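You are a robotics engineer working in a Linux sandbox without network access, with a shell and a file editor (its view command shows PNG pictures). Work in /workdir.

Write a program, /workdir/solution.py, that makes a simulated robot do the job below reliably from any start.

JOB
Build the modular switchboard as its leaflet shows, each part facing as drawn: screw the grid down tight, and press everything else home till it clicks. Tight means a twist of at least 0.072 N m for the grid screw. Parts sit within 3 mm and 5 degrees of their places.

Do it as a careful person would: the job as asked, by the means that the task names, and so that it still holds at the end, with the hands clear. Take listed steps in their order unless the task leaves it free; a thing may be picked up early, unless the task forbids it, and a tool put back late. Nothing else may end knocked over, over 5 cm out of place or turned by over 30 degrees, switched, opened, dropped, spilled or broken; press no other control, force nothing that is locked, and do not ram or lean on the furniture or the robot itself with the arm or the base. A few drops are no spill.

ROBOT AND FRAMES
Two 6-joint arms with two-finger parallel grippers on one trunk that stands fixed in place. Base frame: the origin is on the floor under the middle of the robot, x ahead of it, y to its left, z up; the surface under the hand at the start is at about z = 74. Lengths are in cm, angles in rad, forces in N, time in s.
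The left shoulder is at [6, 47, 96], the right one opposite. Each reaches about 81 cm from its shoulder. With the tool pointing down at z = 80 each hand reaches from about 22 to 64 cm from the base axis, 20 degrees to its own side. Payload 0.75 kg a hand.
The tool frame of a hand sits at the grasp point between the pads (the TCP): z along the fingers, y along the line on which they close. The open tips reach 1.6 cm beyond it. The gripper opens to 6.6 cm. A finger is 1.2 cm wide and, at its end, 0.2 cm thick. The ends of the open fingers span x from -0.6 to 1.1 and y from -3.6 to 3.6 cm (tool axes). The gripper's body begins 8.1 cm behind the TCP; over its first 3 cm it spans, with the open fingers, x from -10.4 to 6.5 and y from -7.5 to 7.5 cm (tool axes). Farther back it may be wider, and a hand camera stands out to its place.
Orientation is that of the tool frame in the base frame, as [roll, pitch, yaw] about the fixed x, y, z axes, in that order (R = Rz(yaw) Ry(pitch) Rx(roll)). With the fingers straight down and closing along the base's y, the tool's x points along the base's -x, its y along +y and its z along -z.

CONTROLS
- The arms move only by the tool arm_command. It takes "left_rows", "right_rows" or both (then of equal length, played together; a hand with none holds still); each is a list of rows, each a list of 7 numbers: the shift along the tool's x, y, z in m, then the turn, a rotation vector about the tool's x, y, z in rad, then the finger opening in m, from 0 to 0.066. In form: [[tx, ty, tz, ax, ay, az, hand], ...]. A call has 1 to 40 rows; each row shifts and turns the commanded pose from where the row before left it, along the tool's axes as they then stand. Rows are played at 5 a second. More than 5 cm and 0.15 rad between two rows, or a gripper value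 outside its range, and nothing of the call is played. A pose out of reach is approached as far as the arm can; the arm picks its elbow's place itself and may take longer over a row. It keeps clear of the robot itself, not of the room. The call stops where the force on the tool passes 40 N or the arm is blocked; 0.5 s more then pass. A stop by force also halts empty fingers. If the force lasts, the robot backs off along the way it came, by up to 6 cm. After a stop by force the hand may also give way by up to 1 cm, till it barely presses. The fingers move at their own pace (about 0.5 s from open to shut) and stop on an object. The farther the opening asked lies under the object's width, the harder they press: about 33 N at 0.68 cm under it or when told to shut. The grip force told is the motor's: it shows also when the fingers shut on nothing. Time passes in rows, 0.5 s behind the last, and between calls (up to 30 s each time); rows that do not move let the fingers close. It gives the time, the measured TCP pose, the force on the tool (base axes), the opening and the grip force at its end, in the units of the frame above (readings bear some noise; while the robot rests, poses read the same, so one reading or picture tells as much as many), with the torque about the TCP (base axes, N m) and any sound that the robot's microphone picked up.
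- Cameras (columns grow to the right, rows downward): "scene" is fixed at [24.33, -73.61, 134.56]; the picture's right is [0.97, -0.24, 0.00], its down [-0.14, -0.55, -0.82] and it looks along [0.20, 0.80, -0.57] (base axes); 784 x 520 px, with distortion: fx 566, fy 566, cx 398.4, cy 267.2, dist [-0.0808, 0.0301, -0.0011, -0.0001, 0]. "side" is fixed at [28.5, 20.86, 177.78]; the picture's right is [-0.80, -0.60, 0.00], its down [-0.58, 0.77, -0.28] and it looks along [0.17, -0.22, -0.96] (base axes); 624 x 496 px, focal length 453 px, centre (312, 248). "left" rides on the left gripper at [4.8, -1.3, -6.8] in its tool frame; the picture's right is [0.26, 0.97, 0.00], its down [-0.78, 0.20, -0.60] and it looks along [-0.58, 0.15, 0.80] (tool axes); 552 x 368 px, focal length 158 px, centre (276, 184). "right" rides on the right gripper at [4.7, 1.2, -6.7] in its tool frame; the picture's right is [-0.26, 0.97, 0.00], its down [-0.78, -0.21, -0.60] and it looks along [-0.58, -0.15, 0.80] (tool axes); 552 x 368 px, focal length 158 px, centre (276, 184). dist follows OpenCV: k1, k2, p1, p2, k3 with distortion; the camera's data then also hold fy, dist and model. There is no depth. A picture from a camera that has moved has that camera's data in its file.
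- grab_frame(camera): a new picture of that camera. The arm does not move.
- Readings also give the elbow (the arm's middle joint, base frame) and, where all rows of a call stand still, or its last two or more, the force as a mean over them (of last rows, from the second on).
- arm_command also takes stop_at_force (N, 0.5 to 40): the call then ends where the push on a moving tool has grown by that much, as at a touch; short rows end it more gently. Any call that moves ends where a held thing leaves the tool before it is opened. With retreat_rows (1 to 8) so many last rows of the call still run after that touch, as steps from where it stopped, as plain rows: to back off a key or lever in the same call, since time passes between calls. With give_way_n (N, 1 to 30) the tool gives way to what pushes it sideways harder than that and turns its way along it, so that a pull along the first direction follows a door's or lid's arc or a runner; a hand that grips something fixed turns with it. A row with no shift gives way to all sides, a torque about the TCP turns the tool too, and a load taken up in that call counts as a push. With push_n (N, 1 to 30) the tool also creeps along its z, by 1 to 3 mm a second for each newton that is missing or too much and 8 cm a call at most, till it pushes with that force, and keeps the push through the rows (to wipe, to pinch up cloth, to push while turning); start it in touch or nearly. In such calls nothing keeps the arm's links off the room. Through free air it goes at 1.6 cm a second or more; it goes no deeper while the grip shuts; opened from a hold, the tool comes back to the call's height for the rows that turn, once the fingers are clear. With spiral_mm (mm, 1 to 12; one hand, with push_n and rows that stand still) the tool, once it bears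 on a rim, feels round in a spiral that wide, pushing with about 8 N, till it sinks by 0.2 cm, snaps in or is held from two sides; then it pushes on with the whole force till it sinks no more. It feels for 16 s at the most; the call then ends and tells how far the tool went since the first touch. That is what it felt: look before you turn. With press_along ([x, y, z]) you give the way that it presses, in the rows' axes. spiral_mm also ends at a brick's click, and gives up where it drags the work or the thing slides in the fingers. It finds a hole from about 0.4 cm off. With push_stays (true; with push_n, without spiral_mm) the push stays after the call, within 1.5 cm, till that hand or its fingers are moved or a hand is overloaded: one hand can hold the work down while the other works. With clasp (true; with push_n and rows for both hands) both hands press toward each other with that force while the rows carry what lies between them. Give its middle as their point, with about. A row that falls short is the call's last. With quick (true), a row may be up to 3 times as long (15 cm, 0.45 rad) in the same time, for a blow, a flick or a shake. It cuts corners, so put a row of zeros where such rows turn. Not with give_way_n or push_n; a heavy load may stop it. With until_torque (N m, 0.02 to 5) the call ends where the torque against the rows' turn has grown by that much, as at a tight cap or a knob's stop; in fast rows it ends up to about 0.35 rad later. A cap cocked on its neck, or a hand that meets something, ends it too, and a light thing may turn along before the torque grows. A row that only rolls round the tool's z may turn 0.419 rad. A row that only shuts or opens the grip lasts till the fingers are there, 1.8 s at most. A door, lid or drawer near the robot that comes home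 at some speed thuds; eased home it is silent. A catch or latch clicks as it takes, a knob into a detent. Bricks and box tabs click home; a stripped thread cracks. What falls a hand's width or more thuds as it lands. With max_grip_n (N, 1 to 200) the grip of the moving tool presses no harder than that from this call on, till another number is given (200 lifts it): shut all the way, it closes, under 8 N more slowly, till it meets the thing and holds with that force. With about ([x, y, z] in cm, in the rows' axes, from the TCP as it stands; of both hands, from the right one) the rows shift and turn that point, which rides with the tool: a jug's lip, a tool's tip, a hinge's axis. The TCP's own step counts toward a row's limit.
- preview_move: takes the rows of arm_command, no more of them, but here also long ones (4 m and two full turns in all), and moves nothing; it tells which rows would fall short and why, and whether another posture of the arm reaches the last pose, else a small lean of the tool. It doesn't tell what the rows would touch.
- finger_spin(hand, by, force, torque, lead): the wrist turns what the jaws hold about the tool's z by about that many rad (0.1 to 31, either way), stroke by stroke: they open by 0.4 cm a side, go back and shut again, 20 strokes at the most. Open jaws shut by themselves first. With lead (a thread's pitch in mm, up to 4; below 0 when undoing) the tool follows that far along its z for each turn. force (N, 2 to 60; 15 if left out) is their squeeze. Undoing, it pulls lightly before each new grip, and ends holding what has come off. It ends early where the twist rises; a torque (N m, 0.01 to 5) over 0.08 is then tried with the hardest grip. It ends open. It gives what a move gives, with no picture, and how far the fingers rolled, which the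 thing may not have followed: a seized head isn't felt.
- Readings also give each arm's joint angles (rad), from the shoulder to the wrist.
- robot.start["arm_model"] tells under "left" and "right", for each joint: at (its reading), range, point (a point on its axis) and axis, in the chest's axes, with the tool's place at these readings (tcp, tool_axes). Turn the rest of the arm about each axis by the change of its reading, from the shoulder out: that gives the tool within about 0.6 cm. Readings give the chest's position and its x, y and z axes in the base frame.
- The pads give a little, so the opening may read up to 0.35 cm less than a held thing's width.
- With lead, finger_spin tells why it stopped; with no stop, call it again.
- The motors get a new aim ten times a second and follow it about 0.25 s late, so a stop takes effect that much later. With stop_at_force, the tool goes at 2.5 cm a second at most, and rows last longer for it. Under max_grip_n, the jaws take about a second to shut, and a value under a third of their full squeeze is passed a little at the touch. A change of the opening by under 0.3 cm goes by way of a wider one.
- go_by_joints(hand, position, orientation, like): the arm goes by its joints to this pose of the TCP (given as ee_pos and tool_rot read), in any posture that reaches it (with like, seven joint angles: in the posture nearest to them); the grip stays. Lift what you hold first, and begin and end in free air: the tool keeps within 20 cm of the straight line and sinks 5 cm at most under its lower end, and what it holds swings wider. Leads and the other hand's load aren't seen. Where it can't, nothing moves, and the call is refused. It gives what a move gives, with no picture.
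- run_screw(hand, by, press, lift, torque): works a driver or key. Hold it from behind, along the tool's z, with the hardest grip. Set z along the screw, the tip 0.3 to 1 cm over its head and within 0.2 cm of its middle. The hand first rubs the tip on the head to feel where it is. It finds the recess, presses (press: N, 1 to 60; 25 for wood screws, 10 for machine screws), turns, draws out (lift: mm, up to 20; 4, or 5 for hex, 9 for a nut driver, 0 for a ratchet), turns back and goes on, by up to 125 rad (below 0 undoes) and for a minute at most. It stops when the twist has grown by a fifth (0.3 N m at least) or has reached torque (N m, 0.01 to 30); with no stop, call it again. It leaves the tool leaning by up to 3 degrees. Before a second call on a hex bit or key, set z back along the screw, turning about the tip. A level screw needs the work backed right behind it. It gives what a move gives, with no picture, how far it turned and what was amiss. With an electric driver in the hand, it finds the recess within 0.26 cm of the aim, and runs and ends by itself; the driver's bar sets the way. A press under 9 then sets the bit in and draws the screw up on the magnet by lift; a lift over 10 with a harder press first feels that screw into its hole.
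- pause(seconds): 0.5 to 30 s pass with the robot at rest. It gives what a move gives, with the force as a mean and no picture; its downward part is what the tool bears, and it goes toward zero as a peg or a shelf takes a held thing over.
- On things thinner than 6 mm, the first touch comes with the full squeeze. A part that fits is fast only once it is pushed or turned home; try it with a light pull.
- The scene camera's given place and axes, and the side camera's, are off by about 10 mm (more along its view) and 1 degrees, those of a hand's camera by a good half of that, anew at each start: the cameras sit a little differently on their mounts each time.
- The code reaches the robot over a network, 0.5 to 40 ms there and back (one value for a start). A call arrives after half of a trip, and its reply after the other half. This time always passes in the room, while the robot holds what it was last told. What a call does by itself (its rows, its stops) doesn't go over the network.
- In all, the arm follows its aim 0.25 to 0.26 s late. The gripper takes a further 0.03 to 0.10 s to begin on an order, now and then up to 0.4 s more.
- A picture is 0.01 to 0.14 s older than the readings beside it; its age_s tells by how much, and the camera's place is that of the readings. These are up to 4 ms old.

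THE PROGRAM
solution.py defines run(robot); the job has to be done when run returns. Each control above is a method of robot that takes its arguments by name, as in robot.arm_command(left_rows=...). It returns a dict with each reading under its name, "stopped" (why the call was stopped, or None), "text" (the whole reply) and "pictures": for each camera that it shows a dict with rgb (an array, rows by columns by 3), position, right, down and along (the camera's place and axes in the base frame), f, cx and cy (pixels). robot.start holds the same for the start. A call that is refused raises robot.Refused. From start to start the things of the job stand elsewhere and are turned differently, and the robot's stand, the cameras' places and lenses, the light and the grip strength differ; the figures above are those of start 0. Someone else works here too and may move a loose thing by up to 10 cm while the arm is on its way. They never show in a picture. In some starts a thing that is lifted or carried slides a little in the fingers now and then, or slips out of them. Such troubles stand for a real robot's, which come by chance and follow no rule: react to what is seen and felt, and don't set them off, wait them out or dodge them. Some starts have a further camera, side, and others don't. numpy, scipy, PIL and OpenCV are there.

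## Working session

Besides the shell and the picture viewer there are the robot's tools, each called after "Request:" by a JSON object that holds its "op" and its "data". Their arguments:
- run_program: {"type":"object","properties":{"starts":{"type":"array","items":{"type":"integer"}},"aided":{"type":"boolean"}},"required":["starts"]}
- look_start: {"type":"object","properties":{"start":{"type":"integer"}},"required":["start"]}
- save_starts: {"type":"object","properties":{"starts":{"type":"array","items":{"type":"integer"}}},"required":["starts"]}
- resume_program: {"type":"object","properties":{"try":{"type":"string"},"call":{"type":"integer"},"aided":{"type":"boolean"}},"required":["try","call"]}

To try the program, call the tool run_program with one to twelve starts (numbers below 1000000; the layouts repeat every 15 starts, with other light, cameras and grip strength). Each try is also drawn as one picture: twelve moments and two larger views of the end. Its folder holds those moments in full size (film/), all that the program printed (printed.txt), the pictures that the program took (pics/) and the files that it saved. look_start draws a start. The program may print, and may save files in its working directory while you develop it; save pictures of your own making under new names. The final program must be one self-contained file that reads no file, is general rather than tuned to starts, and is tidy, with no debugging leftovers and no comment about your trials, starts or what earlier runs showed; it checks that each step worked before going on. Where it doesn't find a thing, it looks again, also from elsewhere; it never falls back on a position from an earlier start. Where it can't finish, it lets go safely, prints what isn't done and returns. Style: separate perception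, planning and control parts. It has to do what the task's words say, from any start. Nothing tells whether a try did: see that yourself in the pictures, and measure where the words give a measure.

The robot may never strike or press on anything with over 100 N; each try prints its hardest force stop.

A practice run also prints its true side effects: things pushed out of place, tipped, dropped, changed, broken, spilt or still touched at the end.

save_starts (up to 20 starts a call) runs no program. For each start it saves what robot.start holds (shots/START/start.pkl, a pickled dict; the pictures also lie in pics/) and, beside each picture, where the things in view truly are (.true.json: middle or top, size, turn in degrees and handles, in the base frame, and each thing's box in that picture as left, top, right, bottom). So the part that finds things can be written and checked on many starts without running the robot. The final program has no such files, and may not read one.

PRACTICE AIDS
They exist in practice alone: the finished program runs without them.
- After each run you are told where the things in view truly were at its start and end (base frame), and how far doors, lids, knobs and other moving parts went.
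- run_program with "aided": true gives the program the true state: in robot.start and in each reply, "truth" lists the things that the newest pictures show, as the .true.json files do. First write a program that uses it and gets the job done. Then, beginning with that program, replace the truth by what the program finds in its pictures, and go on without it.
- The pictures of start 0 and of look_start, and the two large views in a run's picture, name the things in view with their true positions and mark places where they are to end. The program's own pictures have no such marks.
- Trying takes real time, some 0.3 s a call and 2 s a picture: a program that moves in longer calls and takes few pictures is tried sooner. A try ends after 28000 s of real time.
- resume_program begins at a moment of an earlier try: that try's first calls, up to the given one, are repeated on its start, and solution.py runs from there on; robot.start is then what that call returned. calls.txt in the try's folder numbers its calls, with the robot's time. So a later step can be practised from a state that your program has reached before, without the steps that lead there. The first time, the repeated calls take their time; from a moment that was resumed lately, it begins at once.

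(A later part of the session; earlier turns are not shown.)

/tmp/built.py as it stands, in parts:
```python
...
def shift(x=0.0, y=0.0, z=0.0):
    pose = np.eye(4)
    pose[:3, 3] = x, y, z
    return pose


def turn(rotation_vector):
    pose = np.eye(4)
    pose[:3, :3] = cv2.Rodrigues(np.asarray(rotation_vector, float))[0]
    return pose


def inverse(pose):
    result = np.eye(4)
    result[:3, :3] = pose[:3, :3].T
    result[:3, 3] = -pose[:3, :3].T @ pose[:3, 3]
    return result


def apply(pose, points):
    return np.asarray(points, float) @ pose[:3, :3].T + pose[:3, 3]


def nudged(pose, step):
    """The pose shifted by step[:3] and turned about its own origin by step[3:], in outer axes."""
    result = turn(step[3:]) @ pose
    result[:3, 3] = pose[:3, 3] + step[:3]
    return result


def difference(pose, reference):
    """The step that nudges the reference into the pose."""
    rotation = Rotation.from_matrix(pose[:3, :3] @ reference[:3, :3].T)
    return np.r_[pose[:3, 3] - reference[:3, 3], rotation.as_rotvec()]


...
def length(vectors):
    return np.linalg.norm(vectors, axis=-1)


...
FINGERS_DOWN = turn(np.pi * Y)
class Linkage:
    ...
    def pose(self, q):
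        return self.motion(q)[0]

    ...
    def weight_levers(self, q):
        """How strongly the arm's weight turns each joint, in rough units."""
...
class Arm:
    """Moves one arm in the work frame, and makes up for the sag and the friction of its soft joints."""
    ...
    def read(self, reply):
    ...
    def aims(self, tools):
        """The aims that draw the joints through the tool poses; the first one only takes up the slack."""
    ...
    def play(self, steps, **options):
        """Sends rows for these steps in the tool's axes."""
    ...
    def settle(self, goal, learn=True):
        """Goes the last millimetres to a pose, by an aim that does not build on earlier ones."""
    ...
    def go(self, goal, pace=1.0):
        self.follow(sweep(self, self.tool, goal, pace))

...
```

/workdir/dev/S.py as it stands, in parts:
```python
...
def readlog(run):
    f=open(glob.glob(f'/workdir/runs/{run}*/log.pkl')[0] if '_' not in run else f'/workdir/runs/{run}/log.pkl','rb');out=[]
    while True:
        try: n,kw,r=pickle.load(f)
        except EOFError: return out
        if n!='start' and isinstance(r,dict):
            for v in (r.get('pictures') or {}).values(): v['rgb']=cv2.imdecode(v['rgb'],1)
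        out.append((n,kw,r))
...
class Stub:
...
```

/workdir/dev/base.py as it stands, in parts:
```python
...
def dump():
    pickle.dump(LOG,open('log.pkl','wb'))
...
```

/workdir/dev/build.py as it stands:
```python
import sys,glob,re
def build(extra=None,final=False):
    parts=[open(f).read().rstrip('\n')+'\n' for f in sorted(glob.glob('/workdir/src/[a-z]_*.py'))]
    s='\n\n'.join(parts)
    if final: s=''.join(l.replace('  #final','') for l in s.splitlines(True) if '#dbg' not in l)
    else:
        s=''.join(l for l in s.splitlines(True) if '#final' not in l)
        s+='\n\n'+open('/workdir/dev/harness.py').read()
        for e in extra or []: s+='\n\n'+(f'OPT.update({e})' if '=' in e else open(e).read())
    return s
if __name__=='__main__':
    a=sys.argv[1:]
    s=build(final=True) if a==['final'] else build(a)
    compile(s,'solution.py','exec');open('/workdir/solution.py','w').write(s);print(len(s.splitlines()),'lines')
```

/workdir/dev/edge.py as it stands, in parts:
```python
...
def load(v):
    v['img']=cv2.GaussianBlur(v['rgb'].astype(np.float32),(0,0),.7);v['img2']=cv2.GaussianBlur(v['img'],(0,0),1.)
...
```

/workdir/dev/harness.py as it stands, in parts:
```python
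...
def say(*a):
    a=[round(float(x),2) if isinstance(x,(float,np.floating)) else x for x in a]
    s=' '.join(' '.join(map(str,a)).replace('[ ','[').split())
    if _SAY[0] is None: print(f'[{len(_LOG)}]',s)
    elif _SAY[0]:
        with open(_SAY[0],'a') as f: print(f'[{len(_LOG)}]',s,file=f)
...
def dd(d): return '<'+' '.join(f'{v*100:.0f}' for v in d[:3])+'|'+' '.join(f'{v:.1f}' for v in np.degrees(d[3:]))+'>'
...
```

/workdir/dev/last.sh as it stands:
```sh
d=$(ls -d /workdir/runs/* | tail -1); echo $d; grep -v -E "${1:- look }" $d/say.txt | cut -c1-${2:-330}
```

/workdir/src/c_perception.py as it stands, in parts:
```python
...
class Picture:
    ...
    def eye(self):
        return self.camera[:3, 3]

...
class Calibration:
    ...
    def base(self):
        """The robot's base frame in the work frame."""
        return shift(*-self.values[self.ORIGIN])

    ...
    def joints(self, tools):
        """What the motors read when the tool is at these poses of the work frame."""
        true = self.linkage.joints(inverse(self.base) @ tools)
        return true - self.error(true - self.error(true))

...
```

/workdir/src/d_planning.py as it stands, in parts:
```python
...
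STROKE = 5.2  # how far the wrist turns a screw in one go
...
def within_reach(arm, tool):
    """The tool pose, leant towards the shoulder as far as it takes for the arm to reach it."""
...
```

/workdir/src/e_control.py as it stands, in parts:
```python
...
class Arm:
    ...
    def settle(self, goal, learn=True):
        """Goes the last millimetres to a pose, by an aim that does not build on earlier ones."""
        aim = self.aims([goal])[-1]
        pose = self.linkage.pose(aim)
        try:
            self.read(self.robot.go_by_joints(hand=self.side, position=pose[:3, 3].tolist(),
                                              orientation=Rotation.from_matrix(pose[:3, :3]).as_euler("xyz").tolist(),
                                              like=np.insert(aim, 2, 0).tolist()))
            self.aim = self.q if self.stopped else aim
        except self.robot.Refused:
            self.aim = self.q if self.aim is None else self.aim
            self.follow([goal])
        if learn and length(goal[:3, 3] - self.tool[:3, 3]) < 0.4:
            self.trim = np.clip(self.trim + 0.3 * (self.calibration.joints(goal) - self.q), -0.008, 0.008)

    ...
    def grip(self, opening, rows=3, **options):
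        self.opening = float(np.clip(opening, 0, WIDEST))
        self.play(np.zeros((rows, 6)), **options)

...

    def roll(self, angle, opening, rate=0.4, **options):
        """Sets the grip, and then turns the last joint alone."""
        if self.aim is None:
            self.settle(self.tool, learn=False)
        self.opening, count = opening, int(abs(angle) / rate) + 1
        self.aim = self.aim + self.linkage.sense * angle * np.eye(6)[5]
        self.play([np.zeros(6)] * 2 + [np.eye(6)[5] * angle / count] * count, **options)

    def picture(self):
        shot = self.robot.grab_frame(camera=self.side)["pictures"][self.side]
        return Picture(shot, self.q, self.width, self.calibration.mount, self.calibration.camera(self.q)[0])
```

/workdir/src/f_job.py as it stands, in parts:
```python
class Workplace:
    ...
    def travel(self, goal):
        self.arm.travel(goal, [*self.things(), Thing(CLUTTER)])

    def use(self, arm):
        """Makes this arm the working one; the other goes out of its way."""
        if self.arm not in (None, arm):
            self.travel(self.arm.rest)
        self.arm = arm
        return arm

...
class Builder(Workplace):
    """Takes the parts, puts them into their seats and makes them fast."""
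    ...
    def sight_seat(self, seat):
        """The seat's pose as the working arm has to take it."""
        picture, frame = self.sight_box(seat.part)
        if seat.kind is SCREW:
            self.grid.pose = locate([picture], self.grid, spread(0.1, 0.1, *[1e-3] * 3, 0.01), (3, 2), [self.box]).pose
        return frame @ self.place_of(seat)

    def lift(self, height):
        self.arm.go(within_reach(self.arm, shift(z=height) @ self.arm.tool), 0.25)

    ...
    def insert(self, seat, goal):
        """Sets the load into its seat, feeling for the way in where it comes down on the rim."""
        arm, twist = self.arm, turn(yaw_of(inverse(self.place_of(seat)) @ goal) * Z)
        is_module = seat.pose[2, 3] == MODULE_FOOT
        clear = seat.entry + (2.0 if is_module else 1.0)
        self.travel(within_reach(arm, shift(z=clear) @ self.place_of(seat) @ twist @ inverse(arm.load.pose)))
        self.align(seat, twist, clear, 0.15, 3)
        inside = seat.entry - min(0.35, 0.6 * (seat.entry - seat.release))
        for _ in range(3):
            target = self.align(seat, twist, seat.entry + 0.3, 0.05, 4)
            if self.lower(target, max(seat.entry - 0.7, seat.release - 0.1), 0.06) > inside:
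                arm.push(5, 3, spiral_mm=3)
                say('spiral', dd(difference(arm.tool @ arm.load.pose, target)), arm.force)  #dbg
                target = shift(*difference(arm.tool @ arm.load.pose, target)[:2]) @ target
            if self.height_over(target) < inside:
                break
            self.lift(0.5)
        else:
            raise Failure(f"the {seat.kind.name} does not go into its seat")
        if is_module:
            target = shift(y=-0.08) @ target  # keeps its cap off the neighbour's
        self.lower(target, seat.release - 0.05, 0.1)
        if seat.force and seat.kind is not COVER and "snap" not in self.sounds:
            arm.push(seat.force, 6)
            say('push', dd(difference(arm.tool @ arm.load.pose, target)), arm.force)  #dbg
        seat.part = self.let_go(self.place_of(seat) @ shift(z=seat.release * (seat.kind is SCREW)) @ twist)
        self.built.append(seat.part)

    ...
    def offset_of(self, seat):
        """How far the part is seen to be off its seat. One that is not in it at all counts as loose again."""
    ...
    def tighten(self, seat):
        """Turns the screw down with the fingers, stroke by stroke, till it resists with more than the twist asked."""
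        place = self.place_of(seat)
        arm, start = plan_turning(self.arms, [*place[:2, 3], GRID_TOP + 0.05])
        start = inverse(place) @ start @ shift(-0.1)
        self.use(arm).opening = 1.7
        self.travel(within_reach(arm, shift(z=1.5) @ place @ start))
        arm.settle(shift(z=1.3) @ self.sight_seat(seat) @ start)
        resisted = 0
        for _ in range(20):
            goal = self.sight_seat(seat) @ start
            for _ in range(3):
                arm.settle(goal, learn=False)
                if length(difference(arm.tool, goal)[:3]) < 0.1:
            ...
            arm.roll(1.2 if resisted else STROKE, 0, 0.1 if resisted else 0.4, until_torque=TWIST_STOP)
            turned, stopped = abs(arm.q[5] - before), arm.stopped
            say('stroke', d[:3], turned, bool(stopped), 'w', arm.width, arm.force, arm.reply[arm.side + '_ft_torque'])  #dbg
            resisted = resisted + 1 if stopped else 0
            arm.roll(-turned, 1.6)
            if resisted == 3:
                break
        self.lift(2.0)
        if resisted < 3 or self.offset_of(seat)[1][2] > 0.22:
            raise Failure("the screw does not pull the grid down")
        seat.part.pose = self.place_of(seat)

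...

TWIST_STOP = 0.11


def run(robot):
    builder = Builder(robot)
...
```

```bash
cd /workdir && sh dev/last.sh " look | found " 200 | head -90
```

```text
/workdir/runs/027_start21
[11] mount 136 137 <-1 -23 -33|-0.3 -0.5 -0.5>
[13] box 196 202
[70] mount 137 137 <7 69 -44|-0.2 -0.1 0.3>
[72] box 183 191
[135] SEAT 0 blue neutral bar call 134 t 192.4
[135] PLAN blue neutral bar [13.46 -14.13 0.06] y93.1 t0.1 right 3.58 True tool [13. -14.15 1.95] y-176.9 t5.9 [3. -0.46 2.65] y-90.0 t6.0
[139] confirm blue neutral bar 0.96 <0 4 1|0.1 0.1 0.1> 0.0
[142] confirm blue neutral bar 0.85 <-9 1 1|0.0 0.1 -0.1> 0.0
[144] at <-10 12 -10|0.1 0.1 0.2> [2.8 2. -2.7]
[147] held 116 145 <11 1 -13|0.3 0.1 0.0> w 1.68
[151] align 1.8 0.09 <-9 -8 -12|0.2 -0.3 0.0> box 93 94 [2.98 -0.01 0.65] y-180.0 t0.2 hold 109 145 <2 1 -3|-0.5 0.2 0.1>
[152] align 1.1 0.15 <-7 -9 59|0.3 -0.6 0.0> box 93 94 [2.97 0. 0.64] y-180.0 t0.2 hold 111 145 <0 1 -1|-0.3 0.1 0.0>
[154] align 1.1 0.08 <-4 7 6|0.3 0.0 0.1> box 81 83 [3.03 -0.03 0.62] y180.0 t0.2 hold 105 144 <0 0 -0|-0.1 0.1 -0.1>
[157] align 1.1 0.07 <4 -6 3|-0.2 0.0 -0.3> box 79 81 [3.01 0. 0.65] y-179.9 t0.3 hold 106 144 <-0 0 0|-0.0 -0.1 -0.0>
[159] align 1.1 0.02 <2 2 2|-0.0 -0.1 0.1> box 79 81 [3.01 -0.01 0.65] y-180.0 t0.2 hold 106 144 <-0 -0 0|-0.2 0.0 -0.0>
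[160] ! w 1.68 heard: snap
[160] lower 0.1 <-0 -2 9|-0.1 -0.0 0.0> [-4.4 -5.1 2.2]
[161] lower 0.05 <2 1 6|-0.1 -0.1 0.1> [-0.4 -0.6 4. ]
[164] offset [(97, 115), (98, 115), (79, 118)] <0 -2 6|0.1 -0.5 0.1>
[164] SEAT 1 green earth bar call 163 t 250.7
[164] PLAN green earth bar [16.89 -20.52 0.05] y-0.2 t0.1 right 2.7 True tool [16.88 -22.75 2.03] y89.8 t18.1 [-3. -2.23 2.74] y90.0 t18.0
[168] confirm green earth bar 1.1 <13 6 1|0.0 0.1 0.3> 0.0
[171] confirm green earth bar 1.06 <-1 1 2|0.1 -0.0 -0.1> 0.0
[173] at <-10 8 -5|0.1 0.2 0.1> [-4.2 -1.1 0.6]
[176] held 61 82 <3 -0 -2|0.1 0.1 -0.0> w 1.68
[179] align 1.8 0.11 <-10 -6 -12|-0.1 0.3 -0.2> box 108 120 [-2.97 -0.02 0.69] y-0.1 t0.1 hold 59 82 <-1 0 -0|-0.1 0.1 0.2>
[180] align 1.1 0.15 <-5 -9 62|-0.2 0.3 -0.4> box 111 122 [-3.02 0. 0.66] y0.0 t0.1 hold 58 82 <1 1 -1|-0.1 0.1 0.1>
[185] align 1.1 0.1 <-9 -0 -11|-0.0 -0.0 0.2> box 94 111 [-3. -0.03 0.66] y0.0 t0.1 hold 60 82 <-1 -0 0|-0.1 -0.0 -0.0>
[190] align 1.1 0.29 <-8 -24 -29|-3.8 0.1 -1.2> box 95 109 [-3. -0.04 0.67] y-0.0 t0.0 hold 62 80 <14 -5 9|0.4 3.6 1.1>
[195] align 1.1 0.09 <-4 8 2|0.4 0.1 -0.2> box 98 113 [-2.98 -0. 0.71] y-0.0 t0.0 hold 61 80 <-2 -1 2|0.1 -0.3 0.1>
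[198] lower 0.1 <10 6 68|0.4 -0.2 -0.1> [-3.5 -4.6 12.4]
[199] ! w 1.68 the right tool went since the first touch: [-0.01, -0.02, -0.71] stopped in row 3 (right hand): it sank and bears again, or is held from two sides
[199] spiral <7 8 1|1.8 -0.0 -0.5> [-1.9 -2. 3.8]
[201] lower 0.05 <-1 0 6|0.4 0.2 -0.3> [-4.6 -3.8 1.7]
[202] ! w 1.68 heard: snap
[202] push <-0 -3 -9|0.2 0.3 -0.2> [-9. -10.1 9.9]
[206] offset [(83, 86), (82, 86), (36, 82)] <-2 0 6|-0.0 -0.1 0.8>
[206] SEAT 2 module grid call 205 t 303.5
[206] PLAN module grid [-3.99 27.01 2.14] y0.0 t0.4 left 0.91 True tool [-3.98 28.05 3.41] y-90.0 t12.4 [-0. 1.03 5.38] y-90.0 t12.0
[211] confirm module grid 1.09 <1 4 4|0.2 0.1 -0.1> 0.0
[214] confirm module grid 0.99 <-0 3 1|0.0 0.0 0.1> 0.0
[216] at <-0 -0 -2|-0.0 -0.0 0.2> [-0.4 -0.4 1.6]
[219] held 190 208 <2 -0 3|0.1 -0.1 0.2> w 2.61
[222] align 1.9 0.15 <-13 -7 -45|2.2 0.4 0.1> box 80 88 [0.01 0.06 4.11] y-0.0 t0.2 hold 191 207 <10 -0 39|-0.0 2.2 -0.1>
[223] align 1.2 0.15 <-14 -7 25|2.2 0.4 0.1> box 79 88 [0.02 0.06 4.11] y0.0 t0.2 hold 188 206 <-0 0 1|-0.1 0.0 -0.0>
[228] align 1.2 0.09 <-7 0 3|-1.4 -0.2 -0.1> box 99 108 [0.03 0.06 4.11] y0.1 t0.1 hold 188 207 <-2 0 -2|-0.1 -1.5 0.1>
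[233] align 1.2 0.08 <1 -5 1|-0.0 0.0 0.2> box 98 111 [0.05 0.04 4.12] y0.1 t0.1 hold 192 207 <0 -0 -0|-0.1 0.1 0.0>
[238] align 1.2 0.05 <3 0 -13|-0.0 0.2 0.1> box 98 112 [0.04 0.05 4.13] y0.1 t0.2 hold 190 207 <-0 0 0|0.1 -0.1 0.0>
[239] lower 0.2 <-0 10 2|0.3 0.2 -0.0> [-5.4 7.1 0.1]
[240] lower -0.05 <3 7 2|0.2 0.1 -0.1> [5.4 -5.2 -1.8]
[243] offset [(209, 220), (113, 218), (108, 218)] <5 10 5|-0.3 0.3 -0.2>
[243] SEAT 3 grid screw call 242 t 341.2
[243] PLAN grid screw [15.73 -28.73 0.51] y0.0 t0.0 right 1.14 True tool [15.56 -29.03 3.34] y-120.0 t0.0 [0.02 -9.24 6.48] y-90.2 t0.0
[248] confirm grid screw 0.89 <-4 -1 -0|-0.0 0.0 0.0> 0.0
[251] confirm grid screw 0.81 <2 2 -0|-0.0 -0.0 0.0> 0.0
[253] at <0 1 -7|0.1 0.1 -0.1> [-5. -1. 0.6]
[256] held 27 36 <-6 1 2|-0.1 -1.6 -0.0> w 0.78
[259] align 2.4 0.19 <-5 19 -1|0.7 -0.2 -0.0> box 281 312 [0.1 -8.95 3.23] y30.0 t0.3 hold 27 36 <8 0 2|0.1 0.9 -0.0>
[261] align 2.4 0.05 <5 5 15|0.6 0.0 -0.0> box 290 313 [0.08 -8.95 3.2 ] y30.1 t0.3 hold 27 36 <1 0 -1|0.1 0.1 0.0>
[262] align 1.7 0.19 <8 1 77|0.6 0.3 -0.0> box 294 314 [0.05 -8.91 3.29] y30.1 t0.3 hold 26 36 <0 0 -1|0.1 0.2 0.0>
[265] align 1.7 0.08 <-7 8 11|0.7 0.4 -0.0> box 279 306 [0.1 -8.95 3.24] y30.0 t0.2 hold 29 36 <3 -1 -3|0.2 0.5 -0.0>
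[269] align 1.7 0.05 <5 -5 -0|-1.2 -0.3 -0.0> box 281 306 [0.08 -8.96 3.2 ] y30.0 t0.2 hold 32 36 <-5 1 1|-0.2 -1.2 0.0>
[271] align 1.7 0.02 <-0 -2 4|-0.7 -0.1 0.0> box 279 307 [0.08 -8.96 3.2 ] y30.0 t0.3 hold 31 36 <-1 0 -0|0.0 -0.5 0.0>
[272] lower 0.7 <-11 -6 72|-0.3 -0.1 0.1> [1. 0.8 2.3]
[273] lower 0.4 <6 0 47|0.0 -0.2 0.1> [-2.6 -2. 2.6]
[276] offset [(21, 26), (26, 26), (22, 26), (23, 36)] <4 -2 50|0.1 0.3 -0.0>
[285] stroke [-0.06 -0.02 0.06] 5.19 False w 0.78 [-2. -2.6 11.3] [0.15, 0.14, 0.11]
[286] ! w 1.56 stopped in row 12 (right hand): the arm was blocked (hand on something outside)
[288] ! w 1.57 stopped (right hand): the arm was blocked (hand on something outside)
[289] ! w 1.57 stopped (right hand): the arm was blocked (hand on something outside)
[290] ! w 1.58 stopped (right hand): the arm was blocked (hand on something outside)
[294] FAILURE the box does not show clearly
[295] FAILURE the box does not show clearly
[296] FAILURE the box does not show clearly
[297] FAILURE the box does not show clearly
[298] FAILURE the box does not show clearly
[299] FAILURE the box does not show clearly
[300] FAILURE the box does not show clearly
[301] FAILURE the box does not show clearly
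[301] END clock 411.4 real 382.7 cpu 39.58
```

```bash
cd /workdir && python3 -m dev.calls 027 181-194 277-293 | cut -c1-420 | sed -e "s/'orientation'.*\]}//" -e 's/\([0-9]\.[0-9][0-9]\)[0-9]*/\1/g' | cut -c1-220
```

```text
181 1 [0 0 0] {'hand': 'right', 'position': [37.23, -5.05, 79.12],  [37.23, -5.3, 78.78] [ 0.85  0.67  1.54  0.3   0.71 -0.99] [0.9, 0.6, 2.2] 1.68 []
182 1 [0 0 0] {'hand': 'right', 'position': [37.39, -4.66, 79.51],  [37.1, -5.28, 78.68] [ 0.85  0.67  1.54  0.3   0.72 -0.99] [-4.4, -4.4, 1.6] 1.68 []
183 1 [0 0 0] {'hand': 'right', 'position': [37.79, -4.43, 80.59],  [37.17, -5.12, 78.82] [ 0.85  0.67  1.54  0.31  0.72 -1.  ] [-0.1, -0.6, -2.7] 1.68 []
184 1 [0 0 0] {'hand': 'right', 'position': [37.59, -4.81, 80.44],  [37.08, -5.23, 78.66] [ 0.85  0.67  1.54  0.31  0.71 -1.  ] [4.2, 5.0, -2.4] 1.68 []
186 1 [0 0 0] {'hand': 'right', 'position': [37.94, -4.54, 81.00],  [37.13, -5.27, 78.79] [ 0.85  0.67  1.54  0.31  0.72 -0.99] [1.7, 1.2, -2.6] 1.68 []
187 1 [0 0 0] {'hand': 'right', 'position': [37.49, -4.80, 79.77],  [37.29, -5.19, 78.84] [ 0.85  0.67  1.54  0.3   0.72 -0.99] [0.3, 0.8, 0.0] 1.68 []
188 1 [0 0 0] {'hand': 'right', 'position': [37.26, -4.88, 79.97],  [37.05, -5.38, 78.62] [ 0.85  0.67  1.54  0.3   0.72 -0.99] [3.9, 3.6, -2.5] 1.68 []
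189 1 [0 0 0] {'hand': 'right', 'position': [37.59, -4.73, 79.68],  [37.04, -5.37, 78.63] [ 0.85  0.67  1.54  0.3   0.72 -0.99] [-2.9, -3.7, 0.2] 1.68 []
191 1 [0 0 0] {'hand': 'right', 'position': [37.70, -4.72, 80.77],  [37.21, -5.22, 78.87] [ 0.83  0.66  1.58  0.41  0.67 -1.11] [4.8, 5.7, -2.9] 1.68 []
192 1 [0 0 0] {'hand': 'right', 'position': [37.59, -4.70, 80.63],  [37.12, -5.16, 78.84] [ 0.83  0.66  1.58  0.42  0.67 -1.13] [4.6, 4.4, -3.1] 1.68 []
193 1 [0 0 0] {'hand': 'right', 'position': [37.40, -5.07, 79.58],  [37.06, -5.35, 78.64] [ 0.83  0.66  1.59  0.41  0.66 -1.12] [1.6, 1.7, -1.0] 1.68 []
194 1 [0 0 0] {'hand': 'right', 'position': [37.69, -4.58, 80.19],  [37.1, -5.17, 78.83] [ 0.83  0.66  1.58  0.42  0.67 -1.13] [-2.9, -2.2, -0.9] 1.68 []
277 40 [-0.36 -0.15  0.99] {} [40.29, -12.14, 84.43] [ 0.8   0.6   1.41 -0.02  1.13 -2.59] [-2.5, -3.2, 1.1] 1.68 []
278 1 [-0.31  0.19  1.91] {} [40.14, -12.26, 82.97] [ 0.8   0.62  1.43 -0.02  1.1  -2.6 ] [0.5, 0.7, 1.2] 1.68 []
279 1 [0 0 0] {'hand': 'right', 'position': [40.64, -11.67, 83.54],  [40.21, -12.06, 82.82] [ 0.8   0.63  1.43 -0.01  1.09 -2.6 ] [-4.4, -4.0, 0.7] 1.68 []
281 1 [0 0 0] {'hand': 'right', 'position': [40.37, -11.99, 82.97],  [40.22, -12.05, 82.63] [ 0.8   0.63  1.43 -0.01  1.08 -2.6 ] [-1.9, -2.2, 0.2] 1.68 []
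283 1 [0 0 0] {'hand': 'right', 'position': [40.33, -11.99, 81.65],  [40.16, -12.08, 81.42] [ 0.8   0.65  1.44 -0.01  1.06 -2.6 ] [0.2, 1.8, 2.5] 1.68 []
284 3 [0. 0. 0.] {} [40.18, -12.08, 81.39] [ 0.8   0.65  1.44 -0.01  1.06 -2.61] [-1.8, -0.8, 5.7] 0.78 []
285 16 [0. 0. 0.] {'until_torque': 0.11} [40.23, -12.33, 81.4] [ 0.8   0.65  1.44 -0.01  1.06  2.58] [-2.0, -2.6, 11.3] 0.78 []
286 15 [0. 0. 0.] {} [39.71, -12.13, 81.44] [ 0.79  0.65  1.44  0.03  1.07 -0.03] [1.5, 3.1, -0.6] 1.56 ['stopped in row 12 (right hand): the arm was blocked (hand on something outside); the commanded pose is now the mea
288 1 [0 0 0] {'hand': 'right', 'position': [40.84, -11.58, 82.13],  [39.7, -12.15, 81.47] [ 0.78  0.65  1.44  0.05  1.08 -0.06] [1.6, 1.9, -4.8] 1.57 ['stopped (right 
289 1 [0 0 0] {'hand': 'right', 'position': [40.84, -11.58, 82.13],  [39.71, -12.18, 81.49] [ 0.78  0.65  1.44  0.07  1.08 -0.09] [0.5, 0.6, -2.8] 1.57 ['stopped (right
290 1 [0 0 0] {'hand': 'right', 'position': [40.84, -11.58, 82.13],  [39.6, -12.2, 81.51] [ 0.77  0.65  1.44  0.08  1.08 -0.17] [0.9, 2.2, -1.0] 1.58 ['stopped (right h
291 3 [0. 0. 0.] {} [40.04, -12.58, 81.48] [ 0.76  0.65  1.44  0.07  1.08 -0.14] [2.4, 1.1, -0.5] 0.37 []
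292 3 [0. 0. 0.] {} [39.58, -12.1, 81.51] [ 0.78  0.65  1.44  0.08  1.08 -0.12] [-3.3, -2.3, -1.4] 1.75 []
293 4 [-0.84  0.23 -4.67] {} [39.7, -11.83, 84.4] [ 0.78  0.61  1.41  0.07  1.14 -0.09] [1.0, 2.0, -7.4] 1.76 []
```

View /workdir/runs/027_start21/film.png

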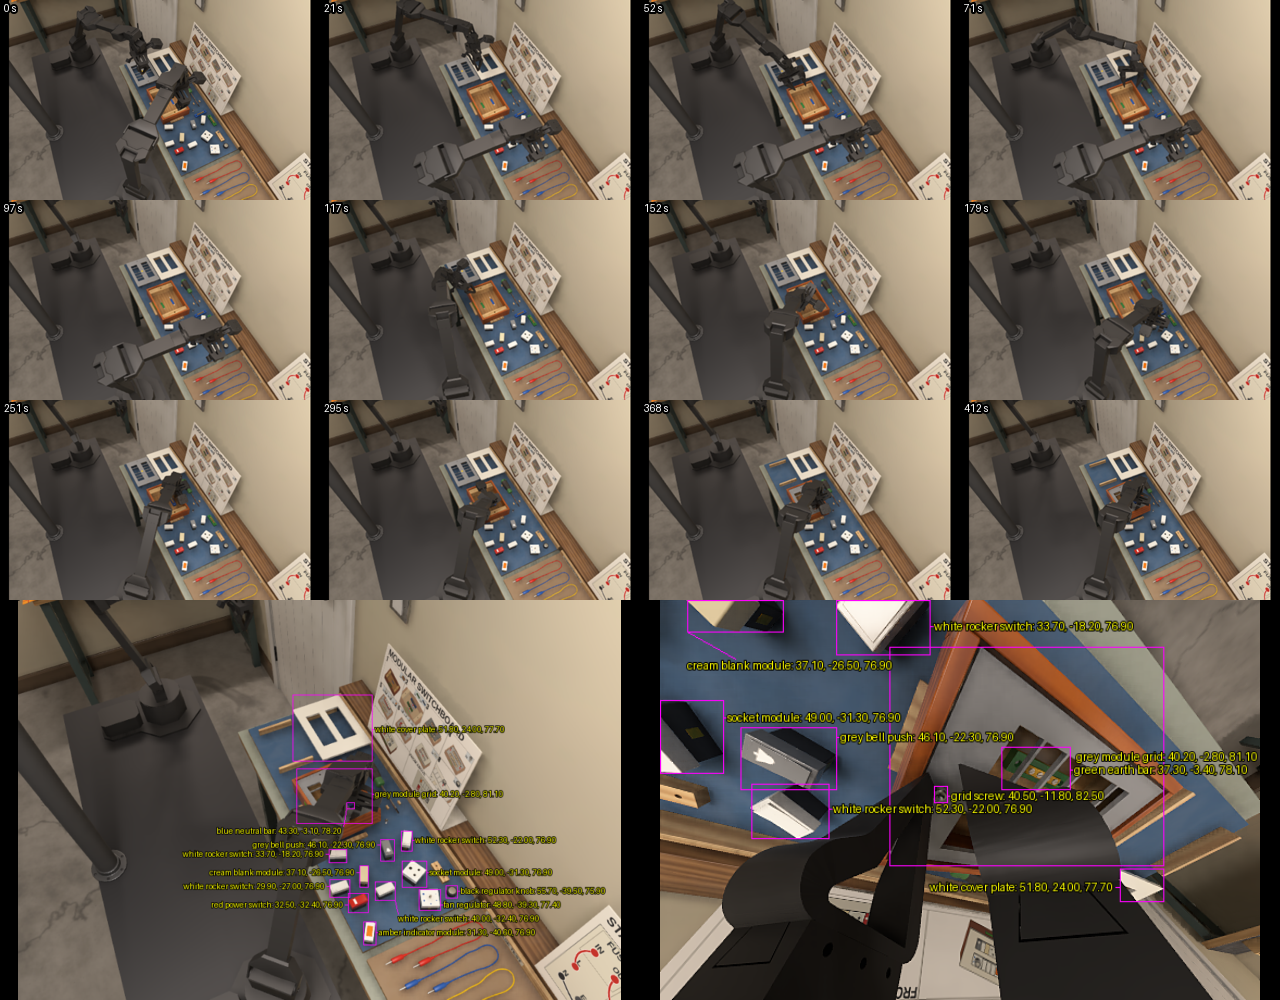

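```bash
cd /workdir && cat > dev/t6.py <<'EOF'
from dev.S import *
np.set_printoptions(precision=1)
LG=readlog(sys.argv[1]);A={s:Arm(Stub(LG[0][2]),s,[]) for s in('left','right')}
lo,hi=map(int,sys.argv[2].split('-'))
for i,(n,kw,r) in enumerate(LG):
    if n in('grab_frame','start') or isinstance(r,str): continue
    q0={s:a.q for s,a in A.items()}
    for a in A.values(): a.read(r)
    if n=='go_by_joints' and lo<=i<=hi:
        a=A[kw['hand']];aim=np.delete(kw['like'],2);lv=a.linkage.weight_levers(a.q)
        mv=(a.q-q0[a.side])*1e3;lead=(aim-a.q-a.SAG*lv)*1e3
        print(i,a.side[0],f'{r["clock"]-t0:.1f}s',' | '.join(f'{m:5.1f} {l:5.1f}' for m,l in zip(mv,lead)),(a.FRICTION+a.LOAD_FRICTION*abs(lv))[1:3]*1e3)
    t0=r['clock']
EOF
python3 -m dev.t6 027 136-284
```

```text
138 r 0.8s  -0.0   1.2 |   4.9  14.5 |  -5.8  -5.3 |  -3.6   0.3 |   0.3  -4.5 |  -2.5  -3.7 [16.3  7.8]
141 r 0.8s  -0.1  -0.1 |   4.6  13.7 |  -7.7  -2.6 |   3.5   3.7 |   1.6  -2.2 |   5.0  -1.3 [16.3  7.7]
144 r 0.8s  -1.0  -3.8 |   0.4 -14.5 |   1.0  -0.9 |   4.4   3.2 |  -2.3  -0.6 |  -0.1   2.6 [16.3  7.7]
150 r 0.7s   0.2   1.5 |  -0.2 -19.5 |   2.1   1.5 |  -1.5  -4.4 |  -0.5  -6.4 |   0.7   5.5 [16.6  7.8]
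153 r 1.3s  -2.9  -0.8 |  22.6  15.9 | -25.2  -7.5 |   8.5  -0.3 |  11.0   4.0 |  -6.1   0.4 [16.7  7.8]
155 r 1.0s  -0.5   1.8 |   1.2  17.8 |  -2.3 -10.5 |  -0.0  -8.9 |   1.2   7.9 |  -0.5   9.3 [16.7  7.8]
156 r 0.8s   0.8   2.3 |   3.7  14.8 |  -8.3  -3.2 |  -6.2  -4.1 |  11.7  -2.3 |  10.5   0.4 [16.7  7.8]
158 r 1.0s  -0.3   1.3 |  -0.2 -18.9 |   0.9  12.2 |   3.6   1.0 |  -3.0  -7.5 |  -8.7  -0.1 [16.7  7.8]
167 r 0.8s   0.5  -3.5 |   4.2  14.0 |  -9.0  -4.4 |   0.6   5.3 |   6.9  -2.3 |  -0.3  -4.4 [16.1  7.7]
170 r 0.7s  -2.4  -1.9 |   1.9  14.7 |   0.6   2.2 |   3.1  -0.4 |   1.7   7.9 |   0.3   6.3 [16.2  7.7]
173 r 0.8s   0.3  -2.1 |   1.7   5.5 |  -3.1  -5.0 |   5.7  -0.5 |   3.5  -2.5 |  -4.1  -0.6 [16.2  7.6]
178 r 0.8s  -0.9  -2.5 |  -3.6 -16.2 |  12.3   4.7 |   7.3   1.0 | -12.6  -1.6 |  -1.2  -3.2 [15.   7.4]
181 r 1.3s  -1.0   1.9 |  11.0  15.2 |   4.3   5.1 |   2.7   4.4 | -21.2  -1.5 | -16.4  -0.7 [15.   7.4]
182 r 0.7s   1.6   1.8 |   2.2  13.6 |  -0.8  -9.8 |   1.1   4.3 |   3.1   3.9 |   2.3   3.8 [15.   7.4]
183 r 0.8s   0.2  -0.9 |   0.4  -6.3 |  -5.6  -4.9 |   2.7   2.2 |   2.0  -2.7 |  -4.6   1.7 [15.   7.4]
184 r 0.8s   0.7  -2.0 |  -0.3 -12.2 |   6.8   4.0 |  -1.0  -1.8 |  -5.7  -0.7 |   2.0   7.1 [15.   7.4]
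186 r 1.0s  -2.4  -1.4 |  -1.2 -13.8 |  -3.1  -8.0 |   1.9  -5.9 |   7.7   0.2 |   1.9   7.6 [15.   7.4]
187 r 0.7s   0.0   2.8 |   0.5   4.3 |  -2.4   3.9 |  -3.7  -3.7 |  -4.9  -3.7 |   2.2   5.9 [15.   7.4]
188 r 0.8s   0.9   2.2 |  -1.0  -2.3 |  10.0   0.1 |   1.7   1.3 |  -2.7   5.4 |  -1.3   1.7 [15.   7.4]
189 r 0.7s   0.3   0.1 |  -0.2  12.5 |  -0.1 -16.8 |  -0.2  -4.2 |   0.2   7.5 |   0.5   5.6 [15.   7.4]
191 r 1.1s -19.6  -2.1 | -11.5 -16.5 |  30.2  10.4 | 101.5  11.0 | -41.6 -10.3 | -120.2 -10.5 [14.9  7.4]
192 r 0.8s   0.4  -0.8 |  -1.3 -13.5 |   6.0   6.5 |  12.2   1.5 |  -8.0  -4.7 | -14.0   0.3 [14.9  7.3]
193 r 0.7s  -0.1  -1.6 |   0.2   5.3 |   6.6   0.3 |  -4.4  -1.6 |  -4.4   3.1 |   8.1  -0.4 [14.8  7.3]
194 r 0.8s  -0.4  -1.1 |   0.5   2.6 |  -7.5  -8.5 |   6.0  -0.7 |   7.2   1.3 |  -6.1  -2.2 [14.9  7.3]
196 r 1.0s  -0.2   0.6 |   0.8  11.5 |  -4.1  -9.6 |  -6.4  -9.1 |   3.6   5.2 |   0.0  10.0 [14.9  7.4]
197 r 0.7s   0.9   0.3 |  -1.1   0.9 |   1.0   0.1 |  -7.1  -3.5 |   0.3   5.4 |   7.2   4.8 [14.9  7.4]
200 r 0.7s   0.7  -1.0 |  -0.1  -0.5 |  -0.9  -1.8 |  -4.1   2.5 |   1.4  -0.8 |   4.2  -2.3 [14.8  7.3]
204 r 0.7s   0.5  -0.7 |   0.5  -1.1 |  -1.6  -1.1 |  -3.5   1.9 |   2.0  -1.4 |   2.5  -0.6 [14.9  7.3]
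208 r 0.7s   9.6  -1.1 |   4.3   9.4 |  -4.4  -7.6 |  -1.8   5.1 |  -1.7  -2.4 |  14.6  -0.6 [9.9 8. ]
210 l 0.7s   0.1  -4.3 |   5.6  10.4 |  -6.6 -10.1 |  -3.7  -1.9 |   0.9   3.3 |   6.2   2.8 [12.   6.8]
213 l 0.7s  -0.2  -3.5 |   1.9   2.9 |  -1.2  -3.9 |  -0.7   4.9 |   3.8   3.1 |   0.3 -11.7 [12.1  6.7]
216 l 0.8s  -0.8  -3.4 |   1.1   7.8 |   0.5  -1.7 |   0.9   2.4 |  -1.6   1.7 |  -0.9  -8.0 [12.2  6.6]
221 l 0.8s   0.4  -2.8 |   4.1  15.4 |  -5.4  -9.4 |   0.2  -5.2 |   4.0   2.6 |   0.7   1.3 [16.8  8. ]
224 l 1.0s  -9.5  -3.6 | -21.1 -22.8 |  61.0  12.7 |  24.9   6.5 | -64.8 -10.8 | -34.7  -1.1 [16.7  8. ]
225 l 0.7s  -0.0  -1.8 |  -3.0 -21.3 |   2.6  11.7 |   0.7   6.7 |  -2.0 -10.8 |   3.5   3.2 [16.7  8. ]
226 l 0.7s  -0.2  -1.5 |  -2.5 -19.3 |   7.4   5.1 |   7.8  -0.6 | -11.3  -0.9 |  -0.4   3.9 [16.7  8. ]
227 l 0.8s   0.3  -1.4 |   0.5   8.6 |  -4.9  -7.3 |  -4.3  -4.6 |   9.5  -0.8 |   0.6   3.8 [16.7  8. ]
229 l 0.9s  -0.2   4.1 |  16.0  18.3 | -38.2 -12.8 | -17.2  -3.6 |  37.8   5.5 |  13.6   7.2 [16.8  8. ]
230 l 0.7s   4.1   1.2 |   3.1  16.6 |  -5.0  -9.4 |  -2.1   1.5 |   2.8   4.0 |   4.3   4.1 [16.8  8. ]
231 l 0.8s  -0.3  -1.3 |   2.6  14.4 |   1.2  -5.4 |   1.6   4.0 |   7.4  -2.9 |  -0.2   0.3 [16.8  8. ]
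232 l 0.7s  -0.5  -0.3 |   1.1 -20.6 |  -6.3  -4.9 |   2.5  -0.5 |  -4.5  -7.6 |   2.8  -1.8 [16.8  8. ]
234 l 0.9s   0.1  -2.0 |  -0.0 -20.6 |  -0.3  11.6 |  -0.1   2.6 |  -2.1  -6.1 |  -1.9  -5.4 [16.8  8. ]
235 l 0.7s  -0.0  -2.4 |  -1.3 -19.8 |   8.4   4.4 |   2.9   0.2 |  -1.5   1.6 |  -2.4  -3.8 [16.8  8. ]
236 l 0.8s  -0.5  -2.0 |  -0.9  -6.8 |  -8.5  -4.5 |  -3.2  -2.9 |   5.2  -1.5 |  -0.5  -0.5 [16.8  8. ]
237 l 0.7s  -0.1  -0.9 |  -0.1   9.0 |   9.6   3.1 |   0.1   3.9 | -10.2   0.4 |   3.0  -1.9 [16.8  8. ]
245 l 0.7s   0.1  -2.9 |  -9.8  -7.8 |  -4.8  -8.2 |   3.8   1.8 |   8.5   3.1 |  -0.5  -2.1 [9.9 8. ]
247 r 0.8s  -1.8  -3.1 |  -2.8 -15.9 |   5.1   4.1 |   1.5   2.2 |   6.4   0.3 |  -2.5  -1.5 [15.7  7.6]
250 r 0.8s  -0.1   0.4 |  -0.4 -17.9 |  -7.0  -4.5 |  -0.7   4.4 |   3.9   0.7 |   0.1  -3.7 [15.7  7.6]
253 r 0.8s  -0.6   0.1 |   3.4  13.2 |  -3.8  -7.7 |   5.5   0.2 |   3.9   3.0 |  -3.2  -2.2 [15.7  7.5]
258 r 0.8s  -1.8  -3.4 |  -5.1 -17.1 |   8.3  10.0 |  -0.0   0.6 |  -4.7  -5.8 |   1.1   1.2 [14.9  7.6]
260 r 1.0s  -2.4  -0.1 |  -0.6  17.6 |  -3.9 -11.1 |  -2.6  -8.9 |   9.4   6.9 |  -1.2   7.7 [14.9  7.6]
263 r 1.3s   5.1   3.0 |  14.7  13.3 |   4.7   5.9 | -15.6  -3.1 | -15.3  -1.1 |  14.4   2.7 [14.9  7.5]
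264 r 0.8s   0.3   3.1 |  -1.4 -15.4 |  -1.1  -6.5 |   6.4  -2.2 |   2.8   3.6 |  -9.8   5.4 [14.9  7.5]
266 r 1.0s   4.6   1.9 |   0.2  18.3 |  -4.4  -8.0 | -22.4   0.6 |   3.4   4.3 |  18.0   0.1 [14.9  7.5]
267 r 0.7s   0.2  -1.3 |   4.6  14.9 |   0.1   3.0 |   9.4  -0.2 |  -0.1   2.0 |  -4.1  -4.2 [14.9  7.5]
268 r 0.8s  -0.6  -1.5 |   0.4  -9.8 |  -0.4   2.9 |  -4.1  -3.6 |   0.4   2.2 |  -5.7   0.8 [14.9  7.5]
270 r 0.8s  -6.3  -3.0 |  -7.5 -15.2 |  13.0   8.8 |  19.1   4.7 | -15.3  -5.7 | -16.3  -3.0 [14.9  7.5]
279 r 0.7s  -0.3  -1.8 |   6.4  13.3 |  -6.2  -6.9 |   5.8   2.6 |  -3.3  -1.7 |  -2.9  -1.1 [15.   7.5]
281 r 0.9s   0.1  -1.6 |   0.8  15.4 |   5.7   3.2 |  -0.4   0.4 | -10.9   2.0 |   4.4   2.3 [15.   7.5]
283 r 0.8s   0.7  -1.8 |  20.0  16.8 |   8.8   4.7 |  -1.0   1.2 | -26.1  -2.9 |   1.5  -6.9 [15.   7.5]
```

```bash
cd /workdir && cat > dev/x7.py <<'EOF'
def experiment(robot):
    J=Builder(robot);rng=np.random.default_rng(1);out=[]
    for arm in J.arms: arm.go(shift(z=4)@arm.tool);arm.go(arm.rest)
    for arm,y in zip(J.arms,(14,-14)):
        T=arm.calibration.base@shift(45,y,85)@turn(np.pi/2*Z)@FINGERS_DOWN
        arm.go(shift(z=6)@T);arm.go(T,.3);arm.settle(T)
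        for mode in (0,1,3,6):
            for k in range(14):
                goal=nudged(T,rng.normal(0,1,6)*[.08,.08,.1,.002,.002,.002]);q0=arm.q;a0=arm.aim
                if mode==0: arm.settle(goal,learn=False)
                else:
                    aim=arm.aims([goal])[-1];st=difference(inverse(arm.linkage.pose(arm.aim))@arm.linkage.pose(aim),shift());arm.aim=aim
                    arm.play([np.r_[apply(turn(-st[3:]*i/mode),st[:3]),st[3:]]/mode for i in range(mode)])
                out.append((arm.side,mode,q0,a0,arm.aim,arm.q,arm.calibration.joints(goal),arm.linkage.weight_levers(arm.q),difference(arm.tool,goal)))
        arm.go(shift(z=8)@T);arm.go(arm.rest)
    _pk.dump(out,open('servo.pkl','wb'))
EOF
python3 dev/build.py dev/x7.py
```

```text
1949 lines
```

Request:
{"op": "run_program", "data": {"starts": [21]}}

```text
start 21: the program ran to its end; ended at 159 s after 126 calls; force stops 0; side effects: none; picture: runs/028_start21/film.png
truly, at the start (base frame, cm): grey module grid middle [36.2, 24.0, 77.6], turned -90.0 degrees; blue neutral bar middle [53.6, -17.1, 75.9], turned -177.0 degrees; green earth bar middle [57.2, -23.5, 75.9], turned -90.0 degrees; amber indicator module middle [31.3, -40.6, 76.9], turned -34.0 degrees; white rocker switch middle [33.7, -18.2, 76.9], turned 67.0 degrees; white rocker switch middle [40.0, -32.4, 76.9], turned -90.0 degrees; white rocker switch middle [29.9, -27.0, 76.9], turned 85.0 degrees; fan regulator middle [48.8, -39.3, 77.4], turned 155.0 degrees; red power switch middle [32.5, -32.4, 76.9], turned -90.0 degrees; socket module middle [49.0, -31.3, 76.9], turned 24.0 degrees; cream blank module middle [37.1, -26.5, 76.9], turned -30.0 degrees; white rocker switch middle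 [52.2, -22.0, 76.9], turned 146.0 degrees; grey bell push middle [46.1, -22.3, 76.9], turned -11.0 degrees; white cover plate middle [51.8, 24.0, 77.7], turned -90.0 degrees; black regulator knob middle [55.7, -39.5, 75.9], turned 90.0 degrees; wooden wall box middle [40.2, -3.0, 77.7], turned -90.0 degrees
truly, at the end (base frame, cm): grey module grid middle [36.2, 24.0, 77.6], turned -90.0 degrees; blue neutral bar middle [53.6, -17.1, 75.9], turned -177.0 degrees; green earth bar middle [57.2, -23.5, 75.9], turned -90.0 degrees; amber indicator module middle [31.3, -40.6, 76.9], turned -34.0 degrees; white rocker switch middle [33.7, -18.2, 76.9], turned 67.0 degrees; white rocker switch middle [40.0, -32.4, 76.9], turned -90.0 degrees; white rocker switch middle [29.9, -27.0, 76.9], turned 85.0 degrees; fan regulator middle [48.8, -39.3, 77.4], turned 155.0 degrees; red power switch middle [32.5, -32.4, 76.9], turned -90.0 degrees; socket module middle [49.0, -31.3, 76.9], turned 24.0 degrees; cream blank module middle [37.1, -26.5, 76.9], turned -30.0 degrees; white rocker switch middle [52.2, -22.0, 76.9], turned 146.0 degrees; grey bell push middle [46.1, -22.3, 76.9], turned -11.0 degrees; white cover plate middle [51.8, 24.0, 77.7], turned -90.0 degrees; black regulator knob middle [55.7, -39.5, 75.9], turned 90.0 degrees; red plug middle [34.4, -48.6, 75.8], turned -90.0 degrees
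```

```bash
cd /workdir && cat > dev/t7.py <<'EOF'
from dev.S import *
np.set_printoptions(precision=1)
D=pickle.load(open(sorted(glob.glob('runs/*/servo.pkl'))[-1],'rb'))
for side in('left','right'):
    for mode in sorted({d[1] for d in D}):
        E=[d for d in D if d[0]==side and d[1]==mode];q0,a0,a,q,g,lv,e=(np.array([d[i] for d in E]) for i in range(2,9))
        mv=(q-q0)*1e3;lead=(a-q-Arm.SAG*lv)*1e3
        print(side,mode,'err',np.sqrt((e[:,:3]**2).mean(0))*100,' | '.join(' '.join(f'{lead[mv[:,j]*s>.7,j].mean():.1f}±{lead[mv[:,j]*s>.7,j].std():.1f}({(mv[:,j]*s>.7).sum()})' for s in(1,-1)) for j in range(5)))
EOF
python3 -W ignore -m dev.t7
```

```text
left 0 err [5.5 5.2 5.4] 1.5±2.3(7) -2.0±0.7(4) | 10.2±9.4(6) -11.2±8.2(5) | 5.6±4.0(7) -8.5±2.6(7) | 1.3±3.9(6) -2.6±2.3(6) | 1.8±1.4(5) -3.2±2.8(7)
left 1 err [11.8  5.1  9.5] -0.7±3.5(2) -3.5±0.0(1) | 15.7±1.7(5) -11.8±4.5(6) | 2.3±3.1(5) -10.5±5.4(9) | 0.3±4.4(5) -2.3±3.4(7) | 3.2±3.9(8) -2.1±0.8(5)
left 3 err [5.6 8.2 6.3] nan±nan(0) -0.5±0.0(1) | 16.0±0.9(5) -8.9±11.6(8) | 2.8±4.0(8) -9.1±4.7(5) | 2.3±3.2(6) -3.7±3.7(7) | 2.0±4.5(7) 2.2±2.0(7)
left 6 err [4.  9.  8.2] 2.2±1.2(2) -0.7±1.2(2) | 15.7±4.1(6) -7.8±13.3(4) | 6.8±2.0(5) -7.4±4.9(8) | 2.2±2.4(7) -2.7±3.3(4) | 2.8±5.0(8) -1.7±3.1(6)
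right 0 err [6.6 4.6 5.5] 2.0±1.0(4) -1.7±2.0(3) | 10.6±10.5(7) -15.7±1.3(6) | 7.0±1.4(6) -5.8±3.6(8) | 2.1±3.7(5) 0.3±4.0(8) | -0.0±3.8(7) -3.7±1.6(6)
right 1 err [ 6.8  8.3 10.6] -3.0±1.5(2) -3.9±1.2(2) | 9.8±13.3(6) -11.0±10.2(7) | 11.3±8.6(5) -4.6±7.7(5) | 3.2±2.4(6) -1.7±2.8(5) | -3.2±5.1(7) -6.4±6.5(6)
right 3 err [9.3 8.3 5.8] 1.7±1.4(4) -1.5±0.9(5) | 9.6±13.0(7) -13.4±2.2(6) | 4.4±5.4(5) -3.1±9.0(8) | 1.6±1.5(5) -2.6±2.4(9) | 1.1±4.6(7) -1.2±3.8(5)
right 6 err [11.7 10.6 15.7] 2.4±1.7(6) 0.1±0.8(3) | 16.1±1.2(7) -8.8±10.9(6) | 2.0±2.3(7) -2.1±5.8(6) | 1.8±2.1(8) -0.8±1.9(5) | -0.5±2.9(8) -0.8±2.9(6)
```

```bash
cd /workdir && python3 - <<'EOF'
p='src/f_job.py';s=open(p).read()
a=s.index("        self.use(arm).opening = 1.7");b=s.index("        if resisted < 3 or")
s=s[:a]+'''        self.use(arm).opening = SCREW_OPENING
        self.travel(within_reach(arm, shift(z=1.5) @ place @ start))
        resisted = 0
        for _ in range(20):
            arm.settle(shift(z=1.15) @ self.sight_seat(seat) @ start)
            goal = self.sight_seat(seat) @ start
            for _ in range(3):
                arm.settle(goal, learn=False)
                if length(difference(arm.tool, goal)[:3]) < 0.12:
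                    break
            d = difference(arm.tool, goal)  #dbg
            arm.grip(0, 3)
            gripped, before = 0.55 < arm.width < 1.1, arm.q[5]
            if gripped:
                arm.roll(1.2 if resisted else STROKE, 0.1 if resisted else 0.4, until_torque=TWIST_STOP)
                resisted = resisted + 1 if arm.stopped else 0
            say('stroke', d[:3], abs(arm.q[5] - before), bool(arm.stopped), 'w', arm.width, arm.force, arm.reply[arm.side + '_ft_torque'], dd(difference(arm.tool, goal)))  #dbg
            arm.grip(SCREW_OPENING)
            self.lift(1.3)
            if resisted == 3 or not gripped:
                break
            arm.roll(-abs(arm.q[5] - before))
        self.lift(1.0)
'''+s[b:]
s=s.replace('''        if resisted < 3 or self.offset_of(seat)[1][2] > 0.22:''','''        if self.offset_of(seat)[1][2] > 0.22 or resisted < 3:''')
s=s.replace('''TWIST_STOP = 0.11


''','')
s='''TWIST_STOP = 0.11  # the screw's 0.072 N m, and the wrist's friction on top
SCREW_OPENING = 1.4  # any wider, and a finger would meet the box's wall


'''+s
s=s.replace("seat.entry + 0.3, 0.05, 4)","seat.entry + 0.42, 0.05, 4)")
open(p,'w').write(s)
p='src/e_control.py';s=open(p).read()
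a=s.index("    def roll(");b=s.index("    def picture")
s=s[:a]+'''    def roll(self, angle, rate=0.4, **options):
        """Turns the last joint alone."""
        if self.aim is None:
            self.settle(self.tool, learn=False)
        count = int(abs(angle) / rate) + 1
        self.aim = self.aim + self.linkage.sense * angle * np.eye(6)[5]
        self.play([np.eye(6)[5] * angle / count] * count, **options)

'''+s[b:]
s=s.replace("self.trim + 0.3 *","self.trim + 0.15 *")
open(p,'w').write(s)
EOF
python3 dev/build.py until=8 "state='027_start21/state3.pkl'"
```

```text
1934 lines
```

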